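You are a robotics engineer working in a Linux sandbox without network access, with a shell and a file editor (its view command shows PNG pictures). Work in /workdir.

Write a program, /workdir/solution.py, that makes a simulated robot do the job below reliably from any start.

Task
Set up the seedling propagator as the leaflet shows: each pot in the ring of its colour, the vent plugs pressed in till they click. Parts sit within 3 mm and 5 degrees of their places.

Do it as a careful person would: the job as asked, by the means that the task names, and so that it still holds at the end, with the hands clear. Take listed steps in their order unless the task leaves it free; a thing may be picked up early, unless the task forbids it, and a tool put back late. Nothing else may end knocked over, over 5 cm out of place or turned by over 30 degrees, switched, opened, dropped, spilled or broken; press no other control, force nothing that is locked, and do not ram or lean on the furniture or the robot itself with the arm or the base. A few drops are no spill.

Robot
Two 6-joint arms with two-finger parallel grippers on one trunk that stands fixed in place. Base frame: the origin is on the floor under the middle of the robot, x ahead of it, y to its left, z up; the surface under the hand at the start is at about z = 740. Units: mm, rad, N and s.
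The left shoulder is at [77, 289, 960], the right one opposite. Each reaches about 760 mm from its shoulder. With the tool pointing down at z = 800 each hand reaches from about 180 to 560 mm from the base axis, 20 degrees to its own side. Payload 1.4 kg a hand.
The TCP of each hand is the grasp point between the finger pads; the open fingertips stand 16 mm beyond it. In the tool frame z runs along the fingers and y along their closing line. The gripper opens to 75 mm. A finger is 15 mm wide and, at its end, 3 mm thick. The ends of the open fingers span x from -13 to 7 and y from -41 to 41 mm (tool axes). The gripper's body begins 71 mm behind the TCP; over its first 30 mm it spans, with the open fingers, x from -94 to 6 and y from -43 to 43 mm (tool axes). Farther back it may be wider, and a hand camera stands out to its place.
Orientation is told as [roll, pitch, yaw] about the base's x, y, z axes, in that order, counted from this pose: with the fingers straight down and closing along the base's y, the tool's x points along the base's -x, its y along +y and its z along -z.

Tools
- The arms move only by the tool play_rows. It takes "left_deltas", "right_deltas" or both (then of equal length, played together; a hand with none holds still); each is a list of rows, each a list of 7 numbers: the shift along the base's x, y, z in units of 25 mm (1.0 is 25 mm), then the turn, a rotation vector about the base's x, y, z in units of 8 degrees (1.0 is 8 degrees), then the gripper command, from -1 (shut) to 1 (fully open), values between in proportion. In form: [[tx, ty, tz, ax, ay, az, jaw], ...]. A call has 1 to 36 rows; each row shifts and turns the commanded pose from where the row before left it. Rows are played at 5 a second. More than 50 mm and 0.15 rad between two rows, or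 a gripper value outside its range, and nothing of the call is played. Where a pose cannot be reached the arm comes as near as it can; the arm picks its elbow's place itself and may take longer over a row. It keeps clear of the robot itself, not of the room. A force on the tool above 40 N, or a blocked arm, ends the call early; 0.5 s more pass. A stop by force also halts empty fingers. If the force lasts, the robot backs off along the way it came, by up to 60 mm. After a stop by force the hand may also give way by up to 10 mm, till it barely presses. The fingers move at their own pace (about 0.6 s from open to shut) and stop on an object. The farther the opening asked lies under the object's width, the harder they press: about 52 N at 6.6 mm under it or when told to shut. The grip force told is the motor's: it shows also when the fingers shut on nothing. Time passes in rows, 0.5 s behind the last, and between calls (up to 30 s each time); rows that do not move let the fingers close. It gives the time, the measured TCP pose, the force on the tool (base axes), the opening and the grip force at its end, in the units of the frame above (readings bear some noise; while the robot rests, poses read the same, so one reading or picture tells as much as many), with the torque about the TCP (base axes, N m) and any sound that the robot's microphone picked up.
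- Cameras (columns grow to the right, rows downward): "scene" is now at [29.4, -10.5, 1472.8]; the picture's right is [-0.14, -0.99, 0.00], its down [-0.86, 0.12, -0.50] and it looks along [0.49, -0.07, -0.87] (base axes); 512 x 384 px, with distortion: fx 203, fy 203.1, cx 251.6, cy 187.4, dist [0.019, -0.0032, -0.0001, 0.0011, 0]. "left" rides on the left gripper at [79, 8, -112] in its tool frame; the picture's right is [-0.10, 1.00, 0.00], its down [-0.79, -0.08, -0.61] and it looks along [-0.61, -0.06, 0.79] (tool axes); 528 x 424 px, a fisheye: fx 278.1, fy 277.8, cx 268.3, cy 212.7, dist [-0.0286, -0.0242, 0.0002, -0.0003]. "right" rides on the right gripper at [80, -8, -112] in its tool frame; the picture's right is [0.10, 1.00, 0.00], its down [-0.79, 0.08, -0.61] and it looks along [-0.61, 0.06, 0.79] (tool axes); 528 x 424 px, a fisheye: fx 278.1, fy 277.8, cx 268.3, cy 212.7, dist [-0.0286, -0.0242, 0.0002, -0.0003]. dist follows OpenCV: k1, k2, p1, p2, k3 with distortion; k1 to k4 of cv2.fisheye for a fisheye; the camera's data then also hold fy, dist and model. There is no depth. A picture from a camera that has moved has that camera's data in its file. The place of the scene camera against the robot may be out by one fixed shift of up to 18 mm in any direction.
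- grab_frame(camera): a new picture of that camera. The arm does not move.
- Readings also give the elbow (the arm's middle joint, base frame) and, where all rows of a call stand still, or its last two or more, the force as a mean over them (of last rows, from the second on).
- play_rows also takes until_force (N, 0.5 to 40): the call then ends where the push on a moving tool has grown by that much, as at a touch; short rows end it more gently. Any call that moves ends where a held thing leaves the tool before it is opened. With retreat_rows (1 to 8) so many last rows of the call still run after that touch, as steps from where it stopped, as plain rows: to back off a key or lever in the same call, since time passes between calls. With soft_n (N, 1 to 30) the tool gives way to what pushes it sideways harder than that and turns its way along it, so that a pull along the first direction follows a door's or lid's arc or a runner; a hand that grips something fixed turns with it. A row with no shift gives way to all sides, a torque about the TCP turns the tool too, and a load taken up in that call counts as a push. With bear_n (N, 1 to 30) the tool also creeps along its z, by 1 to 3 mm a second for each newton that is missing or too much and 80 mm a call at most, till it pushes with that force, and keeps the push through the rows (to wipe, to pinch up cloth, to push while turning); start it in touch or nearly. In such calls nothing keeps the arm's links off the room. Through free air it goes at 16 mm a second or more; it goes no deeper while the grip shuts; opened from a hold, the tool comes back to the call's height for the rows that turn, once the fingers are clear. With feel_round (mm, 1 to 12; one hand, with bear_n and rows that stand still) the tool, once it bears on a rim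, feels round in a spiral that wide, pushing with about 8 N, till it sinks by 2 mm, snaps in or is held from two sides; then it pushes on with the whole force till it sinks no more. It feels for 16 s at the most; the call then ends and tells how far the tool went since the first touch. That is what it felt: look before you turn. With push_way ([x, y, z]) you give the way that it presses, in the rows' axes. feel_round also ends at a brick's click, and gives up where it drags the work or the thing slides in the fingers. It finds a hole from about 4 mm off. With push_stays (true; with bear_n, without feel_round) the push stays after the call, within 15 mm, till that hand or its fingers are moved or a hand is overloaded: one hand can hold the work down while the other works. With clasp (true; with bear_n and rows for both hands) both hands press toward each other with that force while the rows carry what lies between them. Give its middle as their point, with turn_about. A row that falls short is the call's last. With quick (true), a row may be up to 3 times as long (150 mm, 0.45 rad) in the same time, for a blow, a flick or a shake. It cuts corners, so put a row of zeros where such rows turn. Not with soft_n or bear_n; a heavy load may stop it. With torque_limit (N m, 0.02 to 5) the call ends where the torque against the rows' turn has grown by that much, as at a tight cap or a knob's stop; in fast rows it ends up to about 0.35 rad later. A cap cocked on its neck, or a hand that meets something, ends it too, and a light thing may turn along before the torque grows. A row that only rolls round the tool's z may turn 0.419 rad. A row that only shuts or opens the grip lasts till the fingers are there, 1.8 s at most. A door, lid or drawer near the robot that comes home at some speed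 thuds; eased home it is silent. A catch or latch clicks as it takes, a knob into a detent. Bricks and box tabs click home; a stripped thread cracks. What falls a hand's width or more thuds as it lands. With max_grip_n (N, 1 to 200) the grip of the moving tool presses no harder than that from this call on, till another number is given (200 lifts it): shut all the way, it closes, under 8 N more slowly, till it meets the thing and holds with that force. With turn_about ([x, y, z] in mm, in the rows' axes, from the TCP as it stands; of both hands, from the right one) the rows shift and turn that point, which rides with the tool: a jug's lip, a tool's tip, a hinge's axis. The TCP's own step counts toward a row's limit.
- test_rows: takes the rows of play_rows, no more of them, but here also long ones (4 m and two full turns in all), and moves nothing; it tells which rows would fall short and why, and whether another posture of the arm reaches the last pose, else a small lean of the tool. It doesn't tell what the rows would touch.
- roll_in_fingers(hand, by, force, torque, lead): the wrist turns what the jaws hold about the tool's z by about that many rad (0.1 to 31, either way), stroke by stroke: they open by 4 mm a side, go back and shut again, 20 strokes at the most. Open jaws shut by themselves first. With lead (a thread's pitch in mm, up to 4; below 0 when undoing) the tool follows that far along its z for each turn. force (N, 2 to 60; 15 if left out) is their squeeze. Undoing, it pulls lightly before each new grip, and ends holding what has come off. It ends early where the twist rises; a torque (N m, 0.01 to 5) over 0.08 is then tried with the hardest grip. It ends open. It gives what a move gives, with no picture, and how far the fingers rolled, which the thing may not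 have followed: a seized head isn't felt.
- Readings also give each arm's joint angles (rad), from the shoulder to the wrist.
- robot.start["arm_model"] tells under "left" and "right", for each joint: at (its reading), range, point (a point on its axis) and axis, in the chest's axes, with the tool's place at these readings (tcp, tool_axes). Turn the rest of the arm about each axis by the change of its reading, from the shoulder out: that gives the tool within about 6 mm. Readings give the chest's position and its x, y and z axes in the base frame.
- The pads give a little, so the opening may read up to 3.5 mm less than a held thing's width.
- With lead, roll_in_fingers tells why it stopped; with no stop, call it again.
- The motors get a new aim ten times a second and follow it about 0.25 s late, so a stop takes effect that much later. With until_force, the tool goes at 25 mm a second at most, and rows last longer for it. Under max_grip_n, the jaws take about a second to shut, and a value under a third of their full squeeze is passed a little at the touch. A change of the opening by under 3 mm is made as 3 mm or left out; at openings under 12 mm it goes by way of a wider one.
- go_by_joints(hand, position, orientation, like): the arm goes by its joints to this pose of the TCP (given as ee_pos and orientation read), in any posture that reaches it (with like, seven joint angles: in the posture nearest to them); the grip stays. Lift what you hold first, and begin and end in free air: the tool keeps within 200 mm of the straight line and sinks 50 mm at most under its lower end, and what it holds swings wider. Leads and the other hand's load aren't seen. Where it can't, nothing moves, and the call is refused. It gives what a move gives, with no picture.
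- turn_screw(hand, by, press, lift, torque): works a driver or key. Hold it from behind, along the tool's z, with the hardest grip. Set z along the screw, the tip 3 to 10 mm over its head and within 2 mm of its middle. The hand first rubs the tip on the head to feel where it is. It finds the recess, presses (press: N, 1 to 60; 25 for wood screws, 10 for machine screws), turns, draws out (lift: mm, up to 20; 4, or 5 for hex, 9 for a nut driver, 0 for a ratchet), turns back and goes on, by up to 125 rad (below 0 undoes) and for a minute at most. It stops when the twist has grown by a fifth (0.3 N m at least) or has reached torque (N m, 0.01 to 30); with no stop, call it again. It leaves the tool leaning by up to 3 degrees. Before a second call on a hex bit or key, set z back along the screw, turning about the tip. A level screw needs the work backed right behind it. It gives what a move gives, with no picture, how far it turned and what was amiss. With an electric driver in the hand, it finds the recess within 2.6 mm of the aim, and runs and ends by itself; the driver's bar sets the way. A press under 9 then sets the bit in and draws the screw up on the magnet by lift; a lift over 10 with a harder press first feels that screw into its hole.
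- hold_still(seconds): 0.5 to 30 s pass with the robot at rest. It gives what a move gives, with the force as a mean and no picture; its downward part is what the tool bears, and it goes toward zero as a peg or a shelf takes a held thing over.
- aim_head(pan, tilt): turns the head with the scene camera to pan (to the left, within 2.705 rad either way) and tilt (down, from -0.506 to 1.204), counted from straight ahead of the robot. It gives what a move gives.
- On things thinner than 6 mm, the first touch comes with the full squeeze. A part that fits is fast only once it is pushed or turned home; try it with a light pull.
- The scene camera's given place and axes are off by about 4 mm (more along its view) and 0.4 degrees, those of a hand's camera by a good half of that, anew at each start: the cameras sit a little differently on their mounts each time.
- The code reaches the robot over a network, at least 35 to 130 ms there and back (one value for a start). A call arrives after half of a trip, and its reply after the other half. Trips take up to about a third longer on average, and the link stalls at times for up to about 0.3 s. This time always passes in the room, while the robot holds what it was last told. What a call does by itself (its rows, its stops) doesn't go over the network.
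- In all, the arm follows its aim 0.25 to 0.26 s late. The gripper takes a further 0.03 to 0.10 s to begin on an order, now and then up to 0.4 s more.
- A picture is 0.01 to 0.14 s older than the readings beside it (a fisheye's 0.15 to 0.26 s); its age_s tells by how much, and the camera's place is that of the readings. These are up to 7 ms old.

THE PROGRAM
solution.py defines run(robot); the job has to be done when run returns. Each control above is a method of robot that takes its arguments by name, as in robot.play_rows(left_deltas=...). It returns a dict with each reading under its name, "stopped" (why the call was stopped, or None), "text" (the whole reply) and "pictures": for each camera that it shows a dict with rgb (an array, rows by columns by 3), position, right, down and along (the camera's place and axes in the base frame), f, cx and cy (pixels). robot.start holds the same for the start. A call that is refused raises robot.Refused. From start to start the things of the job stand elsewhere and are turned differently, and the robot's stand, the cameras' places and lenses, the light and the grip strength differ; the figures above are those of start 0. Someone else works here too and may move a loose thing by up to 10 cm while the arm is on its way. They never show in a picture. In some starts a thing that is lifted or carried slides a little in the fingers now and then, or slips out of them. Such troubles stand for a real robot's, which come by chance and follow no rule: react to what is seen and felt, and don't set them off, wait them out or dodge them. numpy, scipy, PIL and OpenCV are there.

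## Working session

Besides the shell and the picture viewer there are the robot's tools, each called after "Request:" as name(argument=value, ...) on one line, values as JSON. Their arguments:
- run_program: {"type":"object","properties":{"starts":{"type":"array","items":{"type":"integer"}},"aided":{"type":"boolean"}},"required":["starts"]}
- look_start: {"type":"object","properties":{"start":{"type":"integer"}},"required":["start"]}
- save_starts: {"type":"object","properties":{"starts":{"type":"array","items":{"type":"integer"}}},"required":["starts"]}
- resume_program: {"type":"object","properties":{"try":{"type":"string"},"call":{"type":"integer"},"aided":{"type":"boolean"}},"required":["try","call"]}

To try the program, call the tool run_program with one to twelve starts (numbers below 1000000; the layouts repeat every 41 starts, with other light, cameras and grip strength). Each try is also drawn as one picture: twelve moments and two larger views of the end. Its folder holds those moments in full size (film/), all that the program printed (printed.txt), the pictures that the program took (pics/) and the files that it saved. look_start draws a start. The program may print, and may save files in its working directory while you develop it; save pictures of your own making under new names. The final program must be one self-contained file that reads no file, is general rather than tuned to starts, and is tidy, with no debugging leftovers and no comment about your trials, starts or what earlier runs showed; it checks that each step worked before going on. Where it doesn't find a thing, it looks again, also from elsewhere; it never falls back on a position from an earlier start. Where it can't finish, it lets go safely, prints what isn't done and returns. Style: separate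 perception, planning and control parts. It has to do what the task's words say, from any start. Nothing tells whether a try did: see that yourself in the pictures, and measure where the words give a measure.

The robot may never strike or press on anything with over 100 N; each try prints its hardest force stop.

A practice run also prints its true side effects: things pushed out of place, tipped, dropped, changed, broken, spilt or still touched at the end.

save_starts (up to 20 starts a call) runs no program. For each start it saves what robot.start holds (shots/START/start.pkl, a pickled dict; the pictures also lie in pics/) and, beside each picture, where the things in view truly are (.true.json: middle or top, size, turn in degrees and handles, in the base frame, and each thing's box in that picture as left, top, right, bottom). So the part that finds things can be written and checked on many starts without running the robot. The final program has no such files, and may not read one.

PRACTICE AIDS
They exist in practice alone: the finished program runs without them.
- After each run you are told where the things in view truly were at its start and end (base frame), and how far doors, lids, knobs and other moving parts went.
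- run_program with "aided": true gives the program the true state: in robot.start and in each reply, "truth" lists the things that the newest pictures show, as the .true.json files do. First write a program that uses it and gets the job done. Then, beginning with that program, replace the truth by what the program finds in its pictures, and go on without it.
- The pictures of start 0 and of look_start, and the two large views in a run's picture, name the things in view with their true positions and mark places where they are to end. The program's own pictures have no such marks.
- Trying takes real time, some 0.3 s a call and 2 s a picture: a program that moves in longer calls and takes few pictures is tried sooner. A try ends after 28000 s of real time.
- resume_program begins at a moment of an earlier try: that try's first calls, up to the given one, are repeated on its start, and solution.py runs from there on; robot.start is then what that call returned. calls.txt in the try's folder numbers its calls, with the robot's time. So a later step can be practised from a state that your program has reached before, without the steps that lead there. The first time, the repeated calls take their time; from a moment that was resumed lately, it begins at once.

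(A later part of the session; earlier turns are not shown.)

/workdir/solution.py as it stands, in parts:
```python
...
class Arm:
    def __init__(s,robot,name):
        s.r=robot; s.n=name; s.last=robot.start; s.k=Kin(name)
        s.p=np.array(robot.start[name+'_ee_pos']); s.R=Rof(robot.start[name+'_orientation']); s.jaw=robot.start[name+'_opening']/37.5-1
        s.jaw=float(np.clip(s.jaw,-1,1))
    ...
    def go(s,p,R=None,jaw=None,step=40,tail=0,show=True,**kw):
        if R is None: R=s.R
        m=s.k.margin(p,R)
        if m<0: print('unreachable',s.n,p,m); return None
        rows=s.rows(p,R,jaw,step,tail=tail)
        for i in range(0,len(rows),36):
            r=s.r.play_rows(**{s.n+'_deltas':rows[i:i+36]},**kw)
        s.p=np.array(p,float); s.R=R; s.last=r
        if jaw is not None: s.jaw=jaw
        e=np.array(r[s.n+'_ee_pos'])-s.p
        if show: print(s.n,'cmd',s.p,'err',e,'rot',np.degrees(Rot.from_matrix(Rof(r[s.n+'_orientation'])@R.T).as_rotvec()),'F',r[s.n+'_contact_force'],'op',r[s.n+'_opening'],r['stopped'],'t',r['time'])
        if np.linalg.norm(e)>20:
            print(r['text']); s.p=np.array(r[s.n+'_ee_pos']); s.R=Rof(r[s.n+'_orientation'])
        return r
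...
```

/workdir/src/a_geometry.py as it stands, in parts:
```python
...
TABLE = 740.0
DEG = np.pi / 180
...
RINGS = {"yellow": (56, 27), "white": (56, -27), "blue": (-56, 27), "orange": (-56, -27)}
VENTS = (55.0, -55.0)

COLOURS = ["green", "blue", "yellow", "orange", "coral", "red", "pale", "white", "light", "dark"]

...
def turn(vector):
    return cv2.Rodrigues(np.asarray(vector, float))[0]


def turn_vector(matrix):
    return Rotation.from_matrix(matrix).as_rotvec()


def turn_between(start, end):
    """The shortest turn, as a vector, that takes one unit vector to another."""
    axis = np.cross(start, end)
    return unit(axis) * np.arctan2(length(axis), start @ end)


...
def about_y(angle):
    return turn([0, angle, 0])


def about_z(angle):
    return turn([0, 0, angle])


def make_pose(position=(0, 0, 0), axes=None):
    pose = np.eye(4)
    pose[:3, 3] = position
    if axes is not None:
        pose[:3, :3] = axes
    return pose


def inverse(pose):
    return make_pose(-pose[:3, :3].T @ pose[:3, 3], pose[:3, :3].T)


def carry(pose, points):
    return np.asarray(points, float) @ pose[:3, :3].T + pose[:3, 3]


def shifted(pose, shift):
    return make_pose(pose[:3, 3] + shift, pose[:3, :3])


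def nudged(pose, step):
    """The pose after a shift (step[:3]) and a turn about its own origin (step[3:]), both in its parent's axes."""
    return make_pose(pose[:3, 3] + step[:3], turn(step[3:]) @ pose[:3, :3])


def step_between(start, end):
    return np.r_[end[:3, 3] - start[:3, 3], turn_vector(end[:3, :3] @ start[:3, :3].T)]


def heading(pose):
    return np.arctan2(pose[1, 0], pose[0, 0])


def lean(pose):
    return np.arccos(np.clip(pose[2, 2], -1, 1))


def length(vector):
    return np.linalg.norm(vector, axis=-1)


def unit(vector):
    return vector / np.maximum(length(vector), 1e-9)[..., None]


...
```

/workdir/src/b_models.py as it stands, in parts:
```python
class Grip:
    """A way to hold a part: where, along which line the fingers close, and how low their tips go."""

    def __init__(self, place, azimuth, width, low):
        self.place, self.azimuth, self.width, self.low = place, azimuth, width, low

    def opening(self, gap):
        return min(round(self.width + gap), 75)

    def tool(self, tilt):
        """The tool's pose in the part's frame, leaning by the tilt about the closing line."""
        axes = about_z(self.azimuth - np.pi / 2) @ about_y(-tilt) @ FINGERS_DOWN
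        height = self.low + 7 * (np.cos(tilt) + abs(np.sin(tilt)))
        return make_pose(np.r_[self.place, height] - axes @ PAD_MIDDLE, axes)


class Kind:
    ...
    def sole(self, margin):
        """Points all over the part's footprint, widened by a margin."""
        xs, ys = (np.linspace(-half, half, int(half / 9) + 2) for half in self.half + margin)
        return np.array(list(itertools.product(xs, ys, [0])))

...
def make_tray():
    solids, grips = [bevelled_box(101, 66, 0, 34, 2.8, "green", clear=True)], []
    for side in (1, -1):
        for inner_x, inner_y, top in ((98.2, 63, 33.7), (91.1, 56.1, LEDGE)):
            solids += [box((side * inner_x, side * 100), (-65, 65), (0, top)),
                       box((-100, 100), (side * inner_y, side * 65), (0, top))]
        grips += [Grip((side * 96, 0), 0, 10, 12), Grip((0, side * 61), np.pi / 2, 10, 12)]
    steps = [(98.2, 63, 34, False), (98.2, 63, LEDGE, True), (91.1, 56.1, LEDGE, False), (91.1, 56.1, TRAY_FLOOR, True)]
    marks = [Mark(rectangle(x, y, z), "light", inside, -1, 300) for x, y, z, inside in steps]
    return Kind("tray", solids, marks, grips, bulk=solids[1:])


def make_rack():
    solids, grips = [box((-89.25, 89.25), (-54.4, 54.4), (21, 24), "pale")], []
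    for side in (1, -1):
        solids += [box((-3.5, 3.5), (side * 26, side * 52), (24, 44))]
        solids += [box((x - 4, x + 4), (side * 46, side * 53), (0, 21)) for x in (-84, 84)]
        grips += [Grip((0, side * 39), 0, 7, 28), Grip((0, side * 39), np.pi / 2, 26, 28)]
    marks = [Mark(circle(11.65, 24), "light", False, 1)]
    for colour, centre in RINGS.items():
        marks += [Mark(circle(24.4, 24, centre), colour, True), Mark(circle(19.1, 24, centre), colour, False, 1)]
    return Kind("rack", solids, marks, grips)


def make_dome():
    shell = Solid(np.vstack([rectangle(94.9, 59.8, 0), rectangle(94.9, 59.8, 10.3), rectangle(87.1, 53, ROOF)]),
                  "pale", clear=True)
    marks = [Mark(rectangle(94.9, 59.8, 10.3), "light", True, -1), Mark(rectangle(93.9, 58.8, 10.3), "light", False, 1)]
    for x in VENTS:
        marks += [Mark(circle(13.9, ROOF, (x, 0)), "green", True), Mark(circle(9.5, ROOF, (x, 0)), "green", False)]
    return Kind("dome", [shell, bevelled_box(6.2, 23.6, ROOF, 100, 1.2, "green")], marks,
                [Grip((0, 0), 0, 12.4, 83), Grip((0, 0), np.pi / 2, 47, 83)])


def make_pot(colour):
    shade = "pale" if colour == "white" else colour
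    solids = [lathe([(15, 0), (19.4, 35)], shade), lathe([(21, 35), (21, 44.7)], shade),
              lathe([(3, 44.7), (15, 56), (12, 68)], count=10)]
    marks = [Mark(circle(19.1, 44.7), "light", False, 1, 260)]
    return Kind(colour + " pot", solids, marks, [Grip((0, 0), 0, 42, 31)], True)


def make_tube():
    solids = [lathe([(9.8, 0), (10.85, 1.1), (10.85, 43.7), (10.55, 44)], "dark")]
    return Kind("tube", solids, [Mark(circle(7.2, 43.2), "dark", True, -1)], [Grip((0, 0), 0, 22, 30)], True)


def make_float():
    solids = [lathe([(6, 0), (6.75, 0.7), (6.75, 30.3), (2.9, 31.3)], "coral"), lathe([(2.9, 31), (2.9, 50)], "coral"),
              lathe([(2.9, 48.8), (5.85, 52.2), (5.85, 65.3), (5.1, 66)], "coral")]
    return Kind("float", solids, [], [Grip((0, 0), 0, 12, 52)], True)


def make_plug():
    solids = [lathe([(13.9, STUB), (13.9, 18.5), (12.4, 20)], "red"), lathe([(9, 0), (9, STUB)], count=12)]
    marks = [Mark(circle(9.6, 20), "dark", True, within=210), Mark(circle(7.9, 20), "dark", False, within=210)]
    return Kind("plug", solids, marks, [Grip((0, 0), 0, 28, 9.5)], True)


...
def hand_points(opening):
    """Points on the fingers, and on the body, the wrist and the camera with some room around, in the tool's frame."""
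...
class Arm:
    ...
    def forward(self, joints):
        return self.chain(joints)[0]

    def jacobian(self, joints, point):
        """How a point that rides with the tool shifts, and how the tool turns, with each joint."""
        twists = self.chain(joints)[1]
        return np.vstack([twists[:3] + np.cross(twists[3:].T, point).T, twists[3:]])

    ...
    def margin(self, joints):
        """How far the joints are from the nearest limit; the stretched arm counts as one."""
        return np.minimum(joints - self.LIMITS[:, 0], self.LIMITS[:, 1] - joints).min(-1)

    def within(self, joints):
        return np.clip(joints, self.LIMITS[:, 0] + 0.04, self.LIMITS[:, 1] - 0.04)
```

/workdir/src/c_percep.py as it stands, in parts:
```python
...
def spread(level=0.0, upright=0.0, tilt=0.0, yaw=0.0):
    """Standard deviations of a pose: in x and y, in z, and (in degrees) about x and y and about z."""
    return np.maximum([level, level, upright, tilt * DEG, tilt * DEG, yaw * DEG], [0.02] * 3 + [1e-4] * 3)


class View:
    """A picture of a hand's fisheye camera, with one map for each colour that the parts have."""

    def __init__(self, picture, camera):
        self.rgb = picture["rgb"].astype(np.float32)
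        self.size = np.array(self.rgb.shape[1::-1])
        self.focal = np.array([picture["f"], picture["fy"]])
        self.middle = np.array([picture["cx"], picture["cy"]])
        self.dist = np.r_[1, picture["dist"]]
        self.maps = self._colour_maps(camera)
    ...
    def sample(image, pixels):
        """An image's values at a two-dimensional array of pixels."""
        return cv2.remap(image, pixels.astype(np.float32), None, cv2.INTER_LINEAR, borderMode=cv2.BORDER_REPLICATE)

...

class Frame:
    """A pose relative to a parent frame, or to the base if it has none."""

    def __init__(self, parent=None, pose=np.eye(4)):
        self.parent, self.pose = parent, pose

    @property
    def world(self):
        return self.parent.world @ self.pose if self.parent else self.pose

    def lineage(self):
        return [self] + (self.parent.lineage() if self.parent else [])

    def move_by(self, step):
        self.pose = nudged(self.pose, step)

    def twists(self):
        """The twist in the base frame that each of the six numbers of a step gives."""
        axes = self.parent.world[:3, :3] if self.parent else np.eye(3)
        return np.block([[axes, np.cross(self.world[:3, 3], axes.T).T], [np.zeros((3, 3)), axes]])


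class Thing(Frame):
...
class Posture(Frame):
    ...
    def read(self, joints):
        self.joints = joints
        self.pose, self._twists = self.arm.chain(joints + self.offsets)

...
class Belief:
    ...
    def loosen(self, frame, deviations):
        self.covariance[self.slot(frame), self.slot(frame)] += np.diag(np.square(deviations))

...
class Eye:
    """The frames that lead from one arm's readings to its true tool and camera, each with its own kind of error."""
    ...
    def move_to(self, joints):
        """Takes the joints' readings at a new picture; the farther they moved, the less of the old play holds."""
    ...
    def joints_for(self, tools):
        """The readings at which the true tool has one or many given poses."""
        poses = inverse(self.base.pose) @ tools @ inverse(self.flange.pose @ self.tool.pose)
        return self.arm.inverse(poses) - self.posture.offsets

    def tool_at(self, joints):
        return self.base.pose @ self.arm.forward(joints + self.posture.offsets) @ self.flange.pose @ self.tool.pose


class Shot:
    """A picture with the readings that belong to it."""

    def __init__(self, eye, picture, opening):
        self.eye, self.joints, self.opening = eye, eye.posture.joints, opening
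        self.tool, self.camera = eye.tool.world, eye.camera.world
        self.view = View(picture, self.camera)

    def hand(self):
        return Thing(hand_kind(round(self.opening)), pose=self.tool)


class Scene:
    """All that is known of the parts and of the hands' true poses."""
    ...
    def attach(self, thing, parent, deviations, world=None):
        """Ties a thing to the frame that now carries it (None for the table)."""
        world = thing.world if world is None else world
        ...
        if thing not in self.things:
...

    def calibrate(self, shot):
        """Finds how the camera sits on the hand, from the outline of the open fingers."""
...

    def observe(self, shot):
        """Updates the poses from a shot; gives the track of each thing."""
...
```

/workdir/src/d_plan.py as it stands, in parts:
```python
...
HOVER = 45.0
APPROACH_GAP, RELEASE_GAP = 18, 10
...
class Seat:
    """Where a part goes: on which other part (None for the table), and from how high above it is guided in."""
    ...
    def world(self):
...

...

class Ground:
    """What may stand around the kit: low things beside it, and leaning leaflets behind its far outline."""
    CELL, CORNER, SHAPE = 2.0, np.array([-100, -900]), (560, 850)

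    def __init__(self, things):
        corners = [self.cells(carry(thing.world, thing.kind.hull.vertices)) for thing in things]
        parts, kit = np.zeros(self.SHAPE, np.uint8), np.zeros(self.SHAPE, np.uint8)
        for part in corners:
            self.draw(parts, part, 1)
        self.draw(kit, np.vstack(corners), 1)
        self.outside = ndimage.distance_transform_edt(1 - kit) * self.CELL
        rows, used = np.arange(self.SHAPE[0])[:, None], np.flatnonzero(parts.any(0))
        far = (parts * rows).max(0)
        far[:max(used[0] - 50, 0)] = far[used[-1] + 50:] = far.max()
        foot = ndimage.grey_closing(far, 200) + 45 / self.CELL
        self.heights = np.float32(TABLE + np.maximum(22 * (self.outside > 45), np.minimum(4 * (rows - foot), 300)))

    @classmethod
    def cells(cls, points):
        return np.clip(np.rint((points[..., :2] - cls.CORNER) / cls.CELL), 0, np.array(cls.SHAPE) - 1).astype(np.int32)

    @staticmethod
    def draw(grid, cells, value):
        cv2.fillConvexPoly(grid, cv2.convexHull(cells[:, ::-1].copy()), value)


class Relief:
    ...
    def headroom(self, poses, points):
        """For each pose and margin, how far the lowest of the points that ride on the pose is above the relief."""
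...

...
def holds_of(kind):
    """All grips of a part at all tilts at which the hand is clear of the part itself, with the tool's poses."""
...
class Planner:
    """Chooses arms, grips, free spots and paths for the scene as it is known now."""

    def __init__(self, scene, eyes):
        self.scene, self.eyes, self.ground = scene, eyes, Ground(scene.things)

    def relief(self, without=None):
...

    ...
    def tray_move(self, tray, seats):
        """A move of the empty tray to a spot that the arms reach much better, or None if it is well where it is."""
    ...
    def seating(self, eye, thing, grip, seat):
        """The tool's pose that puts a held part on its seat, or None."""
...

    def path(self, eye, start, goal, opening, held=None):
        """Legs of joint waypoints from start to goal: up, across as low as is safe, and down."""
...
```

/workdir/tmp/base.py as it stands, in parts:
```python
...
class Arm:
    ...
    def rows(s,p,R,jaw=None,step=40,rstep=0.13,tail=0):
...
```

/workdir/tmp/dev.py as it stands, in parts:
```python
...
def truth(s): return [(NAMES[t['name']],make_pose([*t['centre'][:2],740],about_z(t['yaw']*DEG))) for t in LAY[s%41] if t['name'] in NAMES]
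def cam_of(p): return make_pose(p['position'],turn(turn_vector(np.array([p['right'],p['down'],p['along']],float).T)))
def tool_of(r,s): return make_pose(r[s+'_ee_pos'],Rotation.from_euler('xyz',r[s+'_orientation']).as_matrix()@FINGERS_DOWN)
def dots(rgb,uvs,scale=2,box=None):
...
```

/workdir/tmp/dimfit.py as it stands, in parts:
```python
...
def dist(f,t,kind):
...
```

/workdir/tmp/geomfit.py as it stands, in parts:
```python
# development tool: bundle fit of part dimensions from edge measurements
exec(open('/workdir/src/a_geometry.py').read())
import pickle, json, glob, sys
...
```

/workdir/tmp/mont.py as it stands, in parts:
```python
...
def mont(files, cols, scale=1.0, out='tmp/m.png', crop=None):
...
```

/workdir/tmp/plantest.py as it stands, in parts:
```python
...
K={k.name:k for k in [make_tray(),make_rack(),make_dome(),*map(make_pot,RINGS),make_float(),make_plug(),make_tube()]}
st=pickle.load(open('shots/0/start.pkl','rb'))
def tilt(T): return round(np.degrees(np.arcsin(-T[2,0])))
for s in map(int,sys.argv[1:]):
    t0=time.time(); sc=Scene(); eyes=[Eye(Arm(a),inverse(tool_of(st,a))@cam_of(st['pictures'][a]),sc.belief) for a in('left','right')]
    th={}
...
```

```bash
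cd /workdir; export OMP_NUM_THREADS=1 OPENBLAS_NUM_THREADS=1; cat > tmp/t.py <<'E'
src=open('/workdir/tmp/plantest.py').read()
exec(src[:src.index('for s in map')])
for s,name in ((5,'rack'),(5,'dome'),(12,'yellow pot'),(26,'rack'),(1,'dome'),(13,'dome')):
    sc=Scene(); eyes=[Eye(Arm(a),inverse(tool_of(st,a))@cam_of(st['pictures'][a]),sc.belief) for a in('left','right')]
    th={}
    for n,T in truth(s):
        t=Thing(K[n]); sc.attach(t,None,spread(1),T); th[n if n not in th else n+'2']=t
    P=Planner(sc,eyes); t=th[name]; R=P.relief(t); grips,holds=holds_of(t.kind); rows=[]
    for e in eyes:
        tools=(t.world@t.kind.turns)[None]@holds[:,None]
        for g,h,tl in zip(grips,holds,tools):
            for T in tl:
                q=e.joints_for(T); q2=e.joints_for(shifted(T,45*UP))
                out=length(e.tool_at(q)[:3,3]-T[:3,3])
                rows.append((min(e.arm.margin(q),e.arm.margin(q2))-out/100,e.arm.side,g.width,tilt(h),q,q2[2].round(2),R.headroom(T,hand_points(g.opening(18))).round()))
    print(s,name,'max tilt',max(tilt(h) for h in holds))
    for r in sorted(rows,key=lambda r:-r[0])[:4]: print('  ',round(r[0],2),*r[1:])
E
python tmp/t.py
```

```text
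5 rack max tilt 60
   0.97 right 26 60 [-0.16  1.08  1.32 -0.29  1.84  0.16] 1.32 [-46. -46. -46. -62.]
   0.84 right 26 55 [-0.16  1.1   1.21 -0.11  1.82  0.18] 1.19 [-30. -30. -47. -47.]
   0.72 right 26 60 [-0.02  1.2   1.07 -0.13  1.96  0.24] 1.07 [4. 4. 4. 4.]
   0.68 right 26 50 [-0.17  1.14  1.07  0.08  1.8   0.2 ] 1.03 [-15. -15. -32. -32.]
5 dome max tilt 60
   0.61 left 12.4 60 [ 0.13  1.1   1.03  0.06  1.04 -0.35] 0.96 [37. 37. 37. 37.]
   0.41 left 12.4 55 [ 0.14  1.15  0.86  0.27  1.08 -0.38] 0.76 [50. 50. 50. 50.]
   -0.11 left 12.4 50 [ 0.15  1.26  0.59  0.52  1.12 -0.42] 0.24 [64. 64. 64. 64.]
   -0.2 left 12.4 45 [ 0.16  1.41  0.24  0.8   1.17 -0.44] 0.24 [77. 77. 77. 77.]
12 yellow pot max tilt 60
   1.04 right 42 60 [-0.32  1.02  1.46 -0.37  1.43 -0.08] 1.45 [-114. -118. -130. -146.]
   1.04 right 42 60 [-0.25  1.02  1.46 -0.37  1.72  0.08] 1.45 [-130. -134. -146. -162.]
   1.01 right 42 60 [-0.38  1.05  1.37 -0.27  1.16 -0.26] 1.36 [ -98. -102. -114. -130.]
   1.01 right 42 60 [-0.19  1.05  1.37 -0.27  1.99  0.26] 1.36 [-139. -147. -155. -171.]
26 rack max tilt 60
   -0.14 right 7 60 [-0.13  1.59  0.24  0.46  2.28  0.52] 0.24 [4. 4. 4. 4.]
   -0.26 right 7 55 [-0.14  1.56  0.24  0.58  2.22  0.57] 0.24 [17. 17. 17. 17.]
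   -0.36 right 26 60 [-0.43  1.57  0.24  0.59  0.74 -0.68] 0.24 [ -0.  -0. -16. -16.]
   -0.4 right 7 50 [-0.16  1.53  0.24  0.69  2.17  0.6 ] 0.24 [28. 28. 28. 28.]
1 dome max tilt 60
   0.95 left 47 60 [ 0.49  0.91  1.38 -0.08  2.16  0.4 ] 1.33 [59. 59. 59. 59.]
   0.86 left 47 55 [0.47 0.93 1.27 0.1  2.11 0.44] 1.21 [72. 72. 72. 72.]
   0.7 left 47 50 [0.46 0.97 1.14 0.28 2.07 0.47] 1.05 [83. 83. 83. 83.]
   0.51 left 47 45 [0.44 1.03 0.98 0.46 2.02 0.5 ] 0.86 [83. 83. 83. 83.]
13 dome max tilt 60
   1.04 left 47 55 [ 0.43  0.84  1.46 -0.02  2.07  0.39] 1.4 [72. 72. 72. 52.]
   0.99 left 47 60 [ 0.45  0.83  1.56 -0.19  2.11  0.36] 1.51 [59. 59. 59. 39.]
   0.92 left 47 50 [0.42 0.87 1.34 0.16 2.03 0.42] 1.27 [83. 83. 83. 66.]
   0.77 left 47 45 [0.41 0.91 1.21 0.33 1.98 0.45] 1.12 [83. 83. 83. 79.]
```

```bash
cd /workdir; export OMP_NUM_THREADS=1 OPENBLAS_NUM_THREADS=1
python - <<'E'
p='/workdir/src/c_percep.py'; s=open(p).read()
s=s.replace('''class Frame:
    """A pose relative''','''class HeadView(View):
    """A picture of the head's camera, which has an ordinary lens."""

    def pixels(self, local):
        flat = np.clip(local[..., :2] / np.maximum(local[..., 2:], 1), -1.7, 1.7)
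        return flat * np.polyval(self.dist[2::-1], (flat ** 2).sum(-1))[..., None] * self.focal + self.middle

    def shows(self, pixels):
        return ((pixels > 1) & (pixels < self.size - 2)).all(-1)


def camera_pose(picture):
    axes = np.array([picture["right"], picture["down"], picture["along"]], float).T
    return make_pose(picture["position"], turn(turn_vector(axes)))


def find_leaflets(picture):
    """The poses of the leaflets' feet, from the paper's lower and side edges in a picture of the head's camera."""
    camera = camera_pose(picture)
    view = HeadView(picture, camera)
    paper = cv2.GaussianBlur(np.clip(view.maps[..., COLOURS.index("white")], 0, 1), (0, 0), 0.6)
    probes = []
    for inset in (7, -12):
        edge = [(inset, y) for y in np.linspace(-195, 195, 14)]
        edge += [(up, side * (LEAFLET_HALF - inset)) for up in np.linspace(20, 140, 7) for side in (1, -1)]
        probes += [(up * np.sin(LEAFLET_LEAN), y, up * np.cos(LEAFLET_LEAN)) for up, y in edge]
    feet = np.moveaxis(np.mgrid[500:960:6, -700:900:8, TABLE:TABLE + 1], 0, -1).reshape(-1, 1, 3)
    yaws, scores = np.arange(-12, 13, 2) * DEG, []
    for yaw in yaws:
        values = view.sample(paper, view.pixels(carry(inverse(camera), feet + probes @ about_z(yaw).T)))
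        inside, outside = np.split(values, 2, axis=1)
        scores.append((inside - outside).mean(1))
    best, found = np.max(scores, 0), []
    while best.max() > 0.3:
        k = np.argmax(best)
        found.append(make_pose(feet[k, 0], about_z(yaws[np.argmax(np.array(scores)[:, k])])))
        found[-1][3, 0] = best[k]  # dbg
        best[np.abs(feet[:, 0, 1] - feet[k, 0, 1]) < 2 * LEAFLET_HALF] = 0
    return found


class Frame:
    """A pose relative''')
open(p,'w').write(s)
p='/workdir/src/a_geometry.py'; s=open(p).read()
s=s.replace('''VENTS = (55.0, -55.0)
''','''VENTS = (55.0, -55.0)
LEAFLET_HALF, LEAFLET_HEIGHT, LEAFLET_LEAN = 210.0, 265.0, 27 * DEG
''')
open(p,'w').write(s)
E
cat > tmp/t.py <<'E'
exec(open('/workdir/tmp/dev.py').read())
ims=[]
for s in map(int,sys.argv[1:]):
    st=pickle.load(open(f'shots/{s}/start.pkl','rb')); p=st['pictures']['scene']; t0=time.time()
    F=find_leaflets(p); cam=camera_pose(p); v=HeadView(p,cam); uv=[]
    print(s,[(f[:2,3].round().tolist(),round(heading(f)/DEG),f[3,0].round(2).item()) for f in F],round(time.time()-t0,1))
    for f in F:
        c=np.array([[0,210,0],[0,-210,0],[135,-210,265],[135,210,265]]); pts=np.vstack([np.linspace(c[i],c[(i+1)%4],25) for i in range(4)])
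        uv.append((v.pixels(carry(inverse(cam),carry(f,pts))),(0,0,255)))
    ims.append(dots(p['rgb'],uv,1,(0,20,512,220)))
mont(ims,3)
E
python tmp/t.py 4 10 11 18 0 1 5 12 13 15 17 26
```

```text
4 [([608.0, 28.0], -8, 0.5), ([620.0, 892.0], -10, 0.35)] 1.5
10 [([662.0, 676.0], 0, 0.43), ([668.0, 12.0], 0, 0.43)] 1.4
11 [([614.0, 76.0], 4, 0.41), ([650.0, -524.0], -12, 0.32)] 1.3
18 [([686.0, -196.0], -2, 0.35)] 1.3
0 [([716.0, -84.0], 0, 0.69)] 1.3
1 [([806.0, -204.0], -4, 0.48)] 1.5
5 [([872.0, -140.0], 0, 0.79), ([878.0, 524.0], 0, 0.69)] 1.5
12 [([656.0, -52.0], -12, 0.4)] 1.3
13 [([800.0, -140.0], 0, 0.8), ([800.0, 516.0], 0, 0.66)] 1.5
15 [([830.0, 132.0], -4, 0.88)] 1.4
17 [([710.0, -84.0], -2, 0.74), ([800.0, -660.0], -2, 0.31)] 1.5
26 [([806.0, 476.0], 0, 0.73), ([794.0, -172.0], -2, 0.62)] 1.4
```

View /workdir/tmp/m.png

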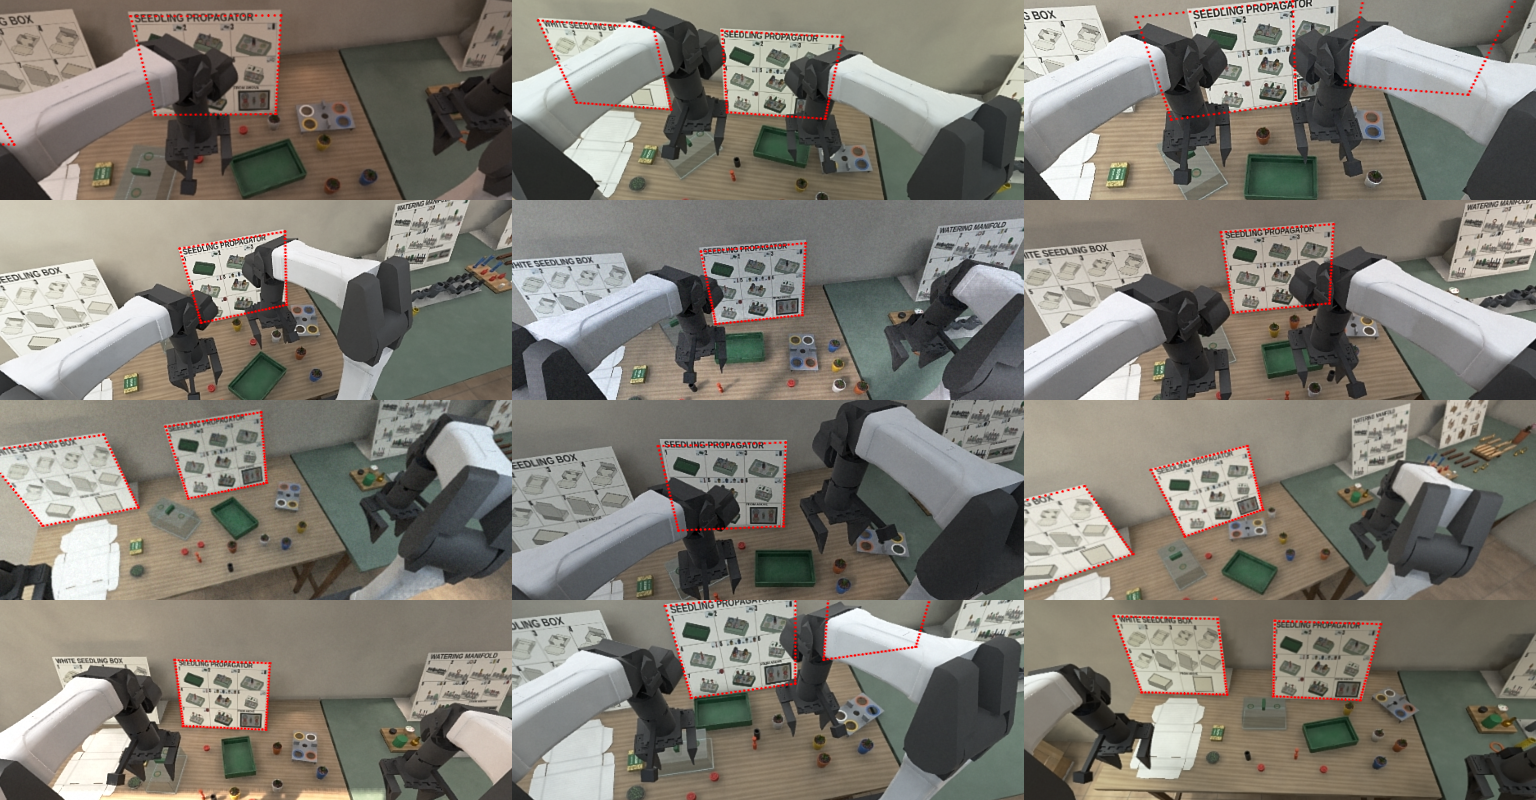

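```bash
cd /workdir; export OMP_NUM_THREADS=1 OPENBLAS_NUM_THREADS=1
python - <<'E'
p='/workdir/src/c_percep.py'; s=open(p).read()
s=s.replace("while best.max() > 0.3:","while best.max() > 0.42:").replace("        found[-1][3, 0] = best[k]  # dbg\n","        print('leaflet', found[-1][:2, 3], best[k])  # dbg\n")
open(p,'w').write(s)
p='/workdir/src/d_plan.py'; s=open(p).read()
old=s[s.index('class Ground:'):s.index('    @classmethod\n    def cells')]
new='''class Ground:
    """What stands around the kit: the leaning leaflets, and maybe low things anywhere beside the kit's own area."""
    CELL, CORNER, SHAPE = 2.0, np.array([-100, -900]), (560, 850)

    def __init__(self, things, leaflets):
        kit = np.zeros(self.SHAPE, np.uint8)
        self.draw(kit, self.cells(np.vstack([carry(thing.world, thing.kind.hull.vertices) for thing in things])), 1)
        self.outside = ndimage.distance_transform_edt(1 - kit) * self.CELL
        heights, places = 22.0 * (self.outside > 45), np.moveaxis(np.indices(self.SHAPE), 0, -1) * self.CELL + self.CORNER
        for leaflet in leaflets:
            behind, aside = np.moveaxis((places - leaflet[:2, 3]) @ leaflet[:2, :2], -1, 0)
            sheet = np.minimum((behind + 18) / np.tan(LEAFLET_LEAN), LEAFLET_HEIGHT)
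            heights = np.maximum(heights, sheet * (np.abs(aside) < LEAFLET_HALF + 10))
        self.heights = np.float32(TABLE + heights)

'''
s=s.replace(old,new)
s=s.replace('''    def __init__(self, scene, eyes):
        self.scene, self.eyes, self.ground = scene, eyes, Ground(scene.things)''','''    def __init__(self, scene, eyes, leaflets):
        self.scene, self.eyes, self.ground = scene, eyes, Ground(scene.things, leaflets)''')
open(p,'w').write(s)
E
cat > src/e_control.py <<'E'


# ======================================================================================================================
# Control
# ======================================================================================================================

PARK = (230, 430, 1000, 0, 0)
# Poses of the left hand (mirrored for the right) for looking over the table: x, y, z, tilt and yaw in degrees.
SURVEY = [(430, 400, 970, 10, 0), (500, 250, 970, 15, 0), (400, 160, 970, 10, -10), (230, 120, 980, 0, -10), PARK]


class Unfinished(Exception):
    """A step of the job cannot be done."""


class Hand:
    """Moves one arm and its gripper. Friction makes each joint stop short of its command, by a lag that is learnt."""
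    BAND = np.array([0.005, 0.017, 0.007, 0.007, 0.009, 0.009])

    def __init__(self, robot, side, belief):
        self.robot, self.side, self.arm = robot, side, Arm(side)
        mount = inverse(self._read_pose(robot.start)) @ camera_pose(robot.start["pictures"][side])
        self.eye = Eye(self.arm, mount, belief)
        self._read(robot.start)
        self._restart()
        self.jaw, self.held, self.parked = 75.0, None, False

    @property
    def tool(self):
        return self.eye.tool.world

    def _read_pose(self, reply):
        axes = Rotation.from_euler("xyz", reply[self.side + "_orientation"]).as_matrix() @ FINGERS_DOWN
        return make_pose(reply[self.side + "_ee_pos"], axes)

    def _read(self, reply):
        self.joints = self.arm.inverse(self._read_pose(reply))
        self.opening, self.force = reply[self.side + "_opening"], np.array(reply[self.side + "_contact_force"])
        self.text = reply.get("text", "")
        self.eye.posture.read(self.joints)

    def _restart(self):
        self.command, self.lags = self.joints, np.array([self.BAND, -self.BAND])

    def play(self, commands, rests=1, **options):
        """Plays commands for the joints, one a row; tells whether all of them were played."""
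        rows, last = [], self.arm.forward(self.command)
        for pose in map(self.arm.forward, commands):
            step = step_between(last, pose)
            parts = int(max(length(step[:3]) / 48, length(step[3:]) / 0.14)) + 1
            rows, last = rows + [[*step[:3] / 25 / parts, *step[3:] / (8 * DEG) / parts]] * parts, pose
        rows = [[*map(float, row), self.jaw / 37.5 - 1] for row in rows + [[0] * 6] * rests]
        self.parked = False
        for first in range(0, len(rows), 36):
            reply = self.robot.play_rows(**{self.side + "_deltas": rows[first:first + 36]}, **options)
            self._read(reply)
            DBG.played(self, commands, reply)  # dbg
            if reply["stopped"]:
                self._restart()
                return False
        self.command = commands[-1] if len(commands) else self.command
        return True

    def follow(self, waypoints, learn=True):
        """Takes the joints through waypoints, with each command ahead of its joint by the lag."""
        commands, command, last, ways = [], self.command, self.joints, np.zeros(6)
        for joints in waypoints:
            moving = np.abs(joints - last) > 0.0004
            ways = np.where(moving, np.sign(joints - last), ways)
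            command = np.where(moving, joints + np.where(ways > 0, *self.lags), command)
            commands.append(np.clip(command, *self.arm.LIMITS.T + [[0.005], [-0.005]]))
            last = np.where(moving, joints, last)
        done = self.play(commands)
        if done and learn:
            seen = self.command - self.joints
            if np.abs(seen).max() > 0.09:
                self._restart()
            else:
                self.lags += 0.8 * (seen - self.lags) * [ways > 0, ways < 0]
        return done

    def travel(self, legs):
        """Follows legs of waypoints, each with a gentle start and end."""
        waypoints = []
        for leg in legs:
            poses = [self.arm.forward(joints) for joints in leg]
            steps = np.array([step_between(*pair) for pair in zip(poses, poses[1:])])
            times = np.r_[0, np.cumsum(np.maximum(length(steps[:, :3]) / 28, length(steps[:, 3:]) / 0.085) + 1e-6)]
            marks = times[-1] * (1 - np.cos(np.linspace(0, np.pi, int(times[-1]) + 5)[1:])) / 2
            waypoints += list(np.array([np.interp(marks, times, column) for column in np.array(leg).T]).T)
        return self.follow(waypoints)

    def go_high(self, x, y, z, tilt, yaw):
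        """Goes straight to a pose high above the table, given as for the left hand."""
        axes = about_z(self.arm.sign * yaw * DEG) @ about_y(-tilt * DEG) @ FINGERS_DOWN
        self.travel([np.linspace(self.joints, self.arm.inverse(make_pose([x, self.arm.sign * y, z], axes)), 20)])

    def steer(self, point, step, spare_shoulder=False, learn=True):
        """Shifts a point that rides with the tool, and turns the tool about it.

        The shoulder's joint sticks and then jumps, so small steps are left to the others, at the cost of a slight lean.
        """
        if length(step[:3]) > 7 and not spare_shoulder or length(step[3:]) > 0.05:
            pivot, count = make_pose(point), int(max(length(step[:3]) / 9, length(step[3:]) / 0.04)) + 2
            tools = [nudged(pivot, step * k / count) @ inverse(pivot) @ self.tool for k in range(1, count + 1)]
            return self.follow(self.arm.within(self.eye.joints_for(np.array(tools))), learn)
        weights = np.array([1, 1, 1, 25, 25, 60])
        slopes = self.arm.jacobian(self.joints + self.eye.posture.offsets, point) * weights[:, None]
        change = np.linalg.solve(slopes.T @ slopes + 4 * np.eye(6), slopes.T @ (step * weights))
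        if spare_shoulder or abs(change[1]) < 0.006:
            slopes[:, 1] = 0
            change = np.linalg.solve(slopes.T @ slopes + 4 * np.eye(6), slopes.T @ (step * weights))
        return self.follow([self.joints + change / 2, self.joints + change], learn)

    def settle(self, frame, miss, tolerance, tries=5):
        """Steers a frame that rides with the tool until its miss, as the readings give it, is within the tolerance."""
        for _ in range(tries):
            step = miss()
            if length(step * [1, 1, 0.4, 14, 14, 50]) < tolerance:
                return True
            self.steer(frame.world[:3, 3], step)
        return False

    def rise(self, height):
        return self.steer(self.tool[:3, 3], np.r_[height * UP, 0, 0, 0])

    def set_jaw(self, opening, **options):
        self.jaw = float(opening)
        self.play([], rests=2, **options)

    def shoot(self):
        reply = self.robot.grab_frame(camera=self.side)
        DBG.shot(self, reply)  # dbg
        return Shot(self.eye, reply["pictures"][self.side], self.opening)


class Job:
    """The steps of the leaflet, each of them checked in a picture before the next begins."""

    def __init__(self, robot):
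        self.robot, self.scene, self.planner = robot, Scene(), None
        self.hands = [Hand(robot, side, self.scene.belief) for side in ("left", "right")]
        self.tray, self.rack, self.dome = (Thing(make()) for make in (make_tray, make_rack, make_dome))
        self.tube, self.float, plug = Thing(make_tube()), Thing(make_float()), make_plug()
        self.pots, self.plugs = {colour: Thing(make_pot(colour)) for colour in RINGS}, [Thing(plug), Thing(plug)]
        self.vents = [Seat(self.dome, make_pose([x, 0, ROOF - STUB]), STUB) for x in VENTS]
        self.seats = {self.rack: Seat(self.tray, make_pose(TRAY_FLOOR * UP), LEDGE - TRAY_FLOOR),
                      self.tube: Seat(self.rack, np.eye(4), 24), self.float: Seat(self.tube, np.eye(4), 44),
                      **{pot: Seat(self.rack, make_pose([*RINGS[colour], 0]), 24) for colour, pot in self.pots.items()},
                      self.dome: Seat(self.tray, make_pose(LEDGE * UP), 10), **dict(zip(self.plugs, self.vents))}
        self.to_do = list(self.seats)

    def run(self):
        self.survey()
        self.bring_tray_in_reach()
        while self.to_do:
            self.fit(self.to_do[0], self.seats[self.to_do[0]])
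            self.to_do.pop(0)

    # Looking

    def survey(self):
        for hand in self.hands:
            hand.go_high(*PARK)
        self.robot.aim_head(pan=0.0, tilt=0.85)
        leaflets = find_leaflets(self.robot.grab_frame(camera="scene")["pictures"]["scene"])
        coloured = [pot for colour, pot in self.pots.items() if colour != "white"]
        things = [self.tray, self.rack, self.dome, *coloured, self.float, *self.plugs, self.pots["white"], self.tube]
        shots = []
        for hand in self.hands:
            for pose in SURVEY:
                hand.go_high(*pose)
                shots.append(hand.shoot())
                self.scene.calibrate(shots[-1])
            hand.parked = True
        self.scene.survey(things, shots)
        for hand in self.hands:
            hand.eye.move_to(hand.joints)
        DBG.scene(self, "survey")  # dbg
        missing = [thing.kind.name for thing in things if thing not in self.scene.things]
        if missing:
            raise Unfinished("not found: " + ", ".join(missing))
        self.planner = Planner(self.scene, [hand.eye for hand in self.hands], leaflets)

    def look(self, hand, *doubted):
        """Takes a picture and updates the scene; the doubted things may have been shifted a little."""
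        for thing in doubted:
            self.scene.belief.loosen(thing, spread(2.5, 0, 0, 0 if thing.kind.is_round else 1.5))
        tracks = self.scene.observe(hand.shoot())
        DBG.tracks(self, hand, tracks)  # dbg
        return tracks

    # Moving about

    def go_over(self, hand, tool):
        """Takes a hand to a pose over the table, with the other one out of the way."""
        for other in self.hands:
            if other is not hand:
                self.park(other)
        goal = hand.arm.within(hand.eye.joints_for(tool))
        return hand.travel(self.planner.path(hand.eye, hand.joints, goal, hand.jaw, hand.held))

    def park(self, hand):
        if not hand.parked:
            hand.rise(max(910 - hand.tool[2, 3], 0))
            hand.go_high(*PARK)
            hand.parked = True

    # Taking and putting

    def take(self, hand, thing, move):
        """Grips a thing and lifts it; tells whether it is in the hand."""
        grip, opening = move.grip, move.grip.opening(APPROACH_GAP)

        def miss(height):
            return step_between(hand.tool, shifted(thing.world @ move.hold, height * UP))

        above = grip.depth + 8
        hand.set_jaw(opening)
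        self.go_over(hand, shifted(thing.world @ move.hold, HOVER * UP))
        if not self.look(hand, thing)[thing].good:
            return False
        for height, tolerance in ((above, 2.5), (0, 1.5)):
            hand.settle(hand.eye.tool, lambda: miss(height), tolerance)
            self.look(hand)
        hand.settle(hand.eye.tool, lambda: miss(0), 0.9)
        DBG.note("grasp miss", miss(0))  # dbg
        hand.set_jaw(0, max_grip_n=grip.squeeze)
        DBG.note("closed", hand.opening, grip.width)  # dbg
        if not -5 < hand.opening - grip.width < 3:
            hand.set_jaw(opening)
            hand.rise(HOVER)
            return False
        self.scene.attach(thing, hand.eye.tool, IN_HAND, squeezed(thing, grip, move.hold, hand.tool))
        hand.held = thing
        self.look(hand)
        hand.rise(25)
        self.scene.belief.loosen(thing, SLIDING)
        return self.look(hand)[thing].good

    def put(self, hand, thing, grip, seat):
        """Sets a held thing on its seat and lets go of it."""
        tool = self.planner.seating(hand.eye, thing, grip, seat)
        self.go_over(hand, shifted(tool, (seat.depth + 28) * UP))
        self.scene.belief.loosen(thing, SLIDING)
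        self.look(hand, *(seat.parent.lineage()[-1:] if seat.parent else []))

        def miss(height):
            return seat.miss(thing) + np.r_[height * UP, 0, 0, 0]

        for _ in range(4):
            hand.settle(thing, lambda: miss(seat.depth + 12), 2)
            self.look(hand)
            for _ in range(3):
                hand.settle(thing, lambda: miss(seat.depth + 3.5), 0.6)
                self.look(hand)
                DBG.note("align", miss(seat.depth + 3.5))  # dbg
                if length(miss(0)[:2]) < 0.7:
                    break
            hand.steer(thing.world[:3, 3], miss(max(seat.depth - 2.5, -1)), spare_shoulder=True, learn=False)
            DBG.note("entered", miss(seat.depth), hand.force)  # dbg
            hand.steer(thing.world[:3, 3], miss(max(seat.depth - 7, -1)), learn=False)
            self.scene.belief.loosen(thing, SLIDING)
            self.look(hand)
            DBG.note("deeper", miss(seat.depth), hand.force)  # dbg
            if seat.depth < 8 or seat.gap(thing) < seat.depth - 2.5:
                break
        if thing in self.plugs:
            self.press(hand, thing, seat)
        else:
            for _ in range(8):
                gap = -seat.miss(thing)[2]
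                if gap < 0.5:
                    break
                hand.steer(thing.world[:3, 3], miss(max(gap - 10, -1.5)), learn=False)
                DBG.note("down", miss(0), hand.force)  # dbg
        self.look(hand)
        self.scene.attach(thing, seat.parent, spread(1, 1, 1, 0 if thing.kind.is_round else 1))
        hand.held = None
        hand.set_jaw(grip.opening(RELEASE_GAP), max_grip_n=200)
        hand.rise(grip.depth + 14)
        self.look(hand)
        DBG.note("released", seat.miss(thing))  # dbg
        DBG.scene(self, "put", thing)  # dbg

    def press(self, hand, thing, seat):
        """Pushes a plug straight down, harder and harder, by leading each joint as far as its share of the load asks."""
        start, lead = hand.command, hand.arm.jacobian(hand.joints, thing.world[:3, 3])[2] / -hand.arm.STIFFNESS
        for force in range(4, 33, 4):
            hand.play([start + lead * (force - 2), start + lead * force])
            DBG.note("press", force, seat.miss(thing), hand.force, hand.opening, "click" in hand.text)  # dbg
            if "click" in hand.text:
                DBG.note(hand.text)  # dbg
                break
        hand.play([start + lead * force * k / 3 for k in (2, 1, 0)])

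    def carry_out(self, thing, move):
        hand = next(hand for hand in self.hands if hand.eye is move.eye)
        DBG.move(thing, move)  # dbg
        if not self.take(hand, thing, move):
            raise Unfinished("could not take the " + thing.kind.name)
        self.put(hand, thing, move.grip, move.seat)

    # The steps

    def bring_tray_in_reach(self):
        poses = {self.tray: np.eye(4)}
        for thing, seat in self.seats.items():
            poses[thing] = poses[seat.parent] @ seat.pose
        move = self.planner.tray_move(self.tray, [(thing, poses[thing]) for thing in self.seats])
        if move:
            self.carry_out(self.tray, move)

    def fit(self, thing, seat):
        for _ in range(4):
            move = self.planner.move(thing, seat)
            if not np.isfinite(move.cost):
                break
            self.carry_out(thing, move)
            if move.seat is seat:
                return
        raise Unfinished("could not fit the " + thing.kind.name)


def run(robot):
    job = Job(robot)
    try:
        job.run()
    except Unfinished as reason:
        print(f"Stopped: {reason}. Not done: {', '.join(thing.kind.name for thing in job.to_do)}.")
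    for hand in job.hands:
        job.park(hand)
E
python - <<'E'
p='/workdir/src/b_models.py'; s=open(p).read()
s=s.replace('''    """A way to hold a part: where, along which line the fingers close, and how low their tips go."""

    def __init__(self, place, azimuth, width, low):
        self.place, self.azimuth, self.width, self.low = place, azimuth, width, low
''','''    """A way to hold a part: where, along which line and how hard the fingers close, and how low their tips go."""

    def __init__(self, place, azimuth, width, low, top, squeeze=200):
        self.place, self.azimuth, self.width, self.low, self.squeeze = place, azimuth, width, low, squeeze
        self.depth = top - low
''')
s=s.replace("Grip((side * 96, 0), 0, 10, 12), Grip((0, side * 61), np.pi / 2, 10, 12)","Grip((side * 96, 0), 0, 10, 12, 34), Grip((0, side * 61), np.pi / 2, 10, 12, 34)")
s=s.replace("Grip((0, side * 39), 0, 7, 28), Grip((0, side * 39), np.pi / 2, 26, 28)","Grip((0, side * 39), 0, 7, 29, 44), Grip((0, side * 39), np.pi / 2, 26, 29, 44)")
s=s.replace("Grip((0, 0), 0, 12.4, 83), Grip((0, 0), np.pi / 2, 47, 83)","Grip((0, 0), 0, 12.4, 84, 100), Grip((0, 0), np.pi / 2, 47, 84, 100)")
s=s.replace("Grip((0, 0), 0, 42, 31)","Grip((0, 0), 0, 42, 32, 46, 25)").replace("Grip((0, 0), 0, 22, 30)","Grip((0, 0), 0, 22, 30, 44, 30)")
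s=s.replace("Grip((0, 0), 0, 12, 52)","Grip((0, 0), 0, 12, 52, 66, 30)").replace("Grip((0, 0), 0, 28, 9.5)","Grip((0, 0), 0, 28, 10, 20)")
open(p,'w').write(s)
p='/workdir/src/c_percep.py'; s=open(p).read()
s=s.replace('''class View:
    """A picture of a hand's''','''# How a part may lie off in the fingers (in the tool's axes) when they have just closed, and how it may slide there.
IN_HAND = np.array([1.0, 0.5, 1.0, 0.6 * DEG, 1.5 * DEG, 0.6 * DEG])
SLIDING = np.array([0.8, 0.1, 0.8, 0.2 * DEG, 1.2 * DEG, 0.2 * DEG])


class View:
    """A picture of a hand's''')
s=s.replace('''class Shot:
''','''def squeezed(thing, grip, hold, tool):
    """The pose that a thing takes when the fingers close on it: square to their pads and midway between them."""
    own, across = thing.world, tool[:3, 1]
    line = unit(across - own[:3, 2] * (own[:3, 2] @ across)) if thing.kind.is_round else own[:3, :3] @ hold[:3, 1]
    pivot = make_pose(carry(own @ hold, PAD_MIDDLE))
    step = np.r_[across * (across @ (tool[:3, 3] - pivot[:3, 3])), turn_between(line, across)]
    return nudged(pivot, step) @ inverse(pivot) @ own


class Shot:
'''.replace('thing, grip, hold, tool','thing, hold, tool'))
open(p,'w').write(s)
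p='/workdir/src/e_control.py'; s=open(p).read()
s=s.replace('squeezed(thing, grip, move.hold','squeezed(thing, move.hold'); open(p,'w').write(s)
p='/workdir/src/d_plan.py'; s=open(p).read()
s=s.replace('''

class Ground:''','''
    def gap(self, thing):
        """How high the highest corner of a part's foot is above the seat."""
        return carry(inverse(self.world) @ thing.world, thing.kind.sole(0))[:, 2].max()


class Ground:''')
open(p,'w').write(s)
E
cat > tmp/dbg.py <<'E'


import pickle, time, traceback
np.set_printoptions(precision=1, suppress=True, linewidth=200)
NAMES = {'green water tray': 'tray', 'grey pot rack': 'rack', 'clear dome': 'dome', 'black gauge tube': 'tube', 'orange float': 'float', 'red vent plug': 'plug', **{c + ' seedling pot': c + ' pot' for c in RINGS}}
class Dbg:
    def __init__(s): s.log = []; s.truth = []; s.t = 0; s.n = 0; s.focus = None; s.out = open('dbg.txt', 'w'); s.moves = 0
    def fmt(s, a):
        if isinstance(a, np.ndarray) and a.shape == (6,): return str(a[:3].round(1)) + str((a[3:] / DEG).round(1))
        return str(round(a, 2) if isinstance(a, float) else a)
    def note(s, *a): print(f'{s.t:6.1f}', *map(s.fmt, a), file=s.out, flush=True)
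    def played(s, hand, commands, r):
        s.t = r['time']; s.moves += 1
        s.log.append(('play', hand.side, np.array(commands), hand.joints, hand.lags.copy(), hand.force, hand.opening, s.t))
        if r['stopped']: s.note('STOPPED', r['stopped'])
        extra = [l for l in r['text'].splitlines() if not l.startswith(('time', 'left_', 'right_', 'chest', 'head'))]
        if any(w in r['text'] for w in ('sound', 'click', 'thud', 'heard')): s.note('TEXT', extra, {k: v for k, v in r.items() if not k.startswith(('left', 'right', 'chest', 'head', 'text', 'truth', 'pictures'))})
    def shot(s, hand, r):
        s.truth = r.get('truth') or []; s.n += 1; s.pic = r['pictures'][hand.side]
        s.log.append(('shot', hand.side, s.n, hand.joints, hand.opening, {k: v for k, v in s.pic.items() if k != 'rgb'}, s.truth, s.t))
    def err(s, th):
        T = [t for t in s.truth if NAMES.get(t['name']) == th.kind.name]
        if not T: return ''
        c = carry(th.world, [0, 0, th.kind.height / 2]); t = min(T, key=lambda t: length(c - t['centre']))
        return f"e{(c - t['centre']).round(1)}" + ('' if th.kind.is_round else f"y{((heading(th.world) / DEG - t['yaw']) + 90) % 180 - 90:.1f}") + f"t{lean(th.world) / DEG:.1f}/{t['tilt']}"
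    def tracks(s, job, hand, tracks):
        s.log.append(('fit', hand.side, s.n, hand.eye.camera.world, hand.tool, [(t.kind.name, t.world, k.count, k.match, k.fill, k.seen) for t, k in tracks.items()]))
        f = [t for t in (s.focus or []) if t in tracks]
        bad = [f'{t.kind.name}:{k.match:.2f}' for t, k in tracks.items() if t not in f and not k.good and k.in_view > 0.7]
        s.note(f'  #{s.n} m{s.moves}', *[f'{t.kind.name} {tracks[t].count}/{tracks[t].match:.2f} {s.err(t)}' for t in f], *(['BAD'] + bad if bad else [])); s.moves = 0
    def scene(s, job, tag, thing=None):
        if thing is None: s.note(tag, *[f'{t.kind.name}{t.world[:2, 3].round()}' for t in job.scene.things])
        s.save()
    def move(s, thing, m):
        s.focus = [thing] + (m.seat.parent.lineage()[:1] if m.seat.parent else [])
        s.note('MOVE', thing.kind.name, m.eye.arm.side, 'w', m.grip.width, 'tilt', round(np.degrees(np.arcsin(-m.hold[2, 0]))), 'cost', float(m.cost), 'to', m.seat.world[:3, 3].round(), 'cpu', round(time.process_time()))
    def save(s): pickle.dump(s.log, open('log.pkl', 'wb'))
DBG = Dbg()
_run = run
def run(robot):
    try: _run(robot)
    except Exception: DBG.note(traceback.format_exc()); print(traceback.format_exc()[-600:])
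    DBG.note('END cpu', round(time.process_time()), 'pics', DBG.n); DBG.save()
E
cat > build.py <<'E'
import glob,sys
src=''.join(open(f).read() for f in sorted(glob.glob('/workdir/src/[a-z]_*.py')))
if len(sys.argv)>1 and sys.argv[1]=='final':
    src=''.join(l for l in src.splitlines(True) if not l.rstrip().endswith('# dbg'))
else:
    src+=open('/workdir/tmp/dbg.py').read()
    for f in sys.argv[1:]: src+=open(f).read()
compile(src,'solution.py','exec'); open('/workdir/solution.py','w').write(src); print(len(src.splitlines()),'lines')
E
sed -i 's/P=Planner(sc,eyes);/P=Planner(sc,eyes,find_leaflets(pickle.load(open(f"shots\/{s}\/start.pkl","rb"))["pictures"]["scene"]));/' tmp/plantest.py
python build.py; python tmp/plantest.py 1 5 12 13 17 26 | grep -v leaflet
```

```text
1523 lines
1: tray [ 525. -190.] 11/11 |ra r20(0.3) |tu r10(0.2) |fl r10(0.0) |ye r35(2.7) |wh r15(0.1) |bl r15(0.1) |or r35(2.9) |do l40(10.2)>r40(4.4) |pl r10(0.1) |pl r15(0.1) 6s
5: tray [ 650. -119.] 52/23 ->r25 [ 600. -200.],105 28 |ra FAIL |tu r20(0.5) |fl r25(0.7) |ye r15(0.1) |wh r25(0.8) |bl r15(0.1) |or r30(1.5) |do FAIL |pl r30(1.5) |pl l10(4.1)>r25(0.9) 6s
12: tray [ 407. -199.] 6/6 |ra r15(0.1) |tu r20(0.3) |fl r10(0.0) |ye r40(4.3) |wh r15(0.1) |bl r10(0.0) |or r10(0.2) |do r25(1.3) |pl r15(0.3) |pl r10(0.0) 11s
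13: tray [ 469. -133.] 21/18 |ra r35(2.8) |tu r25(1.0) |fl r10(0.0) |ye r10(0.0) |wh r50(7.9)>r10(0.1) |bl r10(0.0) |or r10(0.1) |do r60(11.8)>r10(0.0) |pl r30(1.5) |pl l40(4.3) 8s
17: tray [601.   8.] 31/31 |ra r35(2.8) |tu l35(3.0) |fl l35(2.7) |ye r35(2.6) |wh r25(0.7) |bl r10(9.4)>l35(5.9) |or r10(3.9)>l25(0.7) |do l40(4.7) |pl r35(2.6) |pl l35(2.7) 4s
26: tray [ 566. -204.] 41/41 |ra FAIL |tu r25(1.0) |fl r15(0.1) |ye r40(4.4) |wh r15(0.1) |bl r20(0.3) |or r10(0.2) |do l45(8.4)>r30(2.0) |pl r20(0.3) |pl r20(0.3) 7s
```

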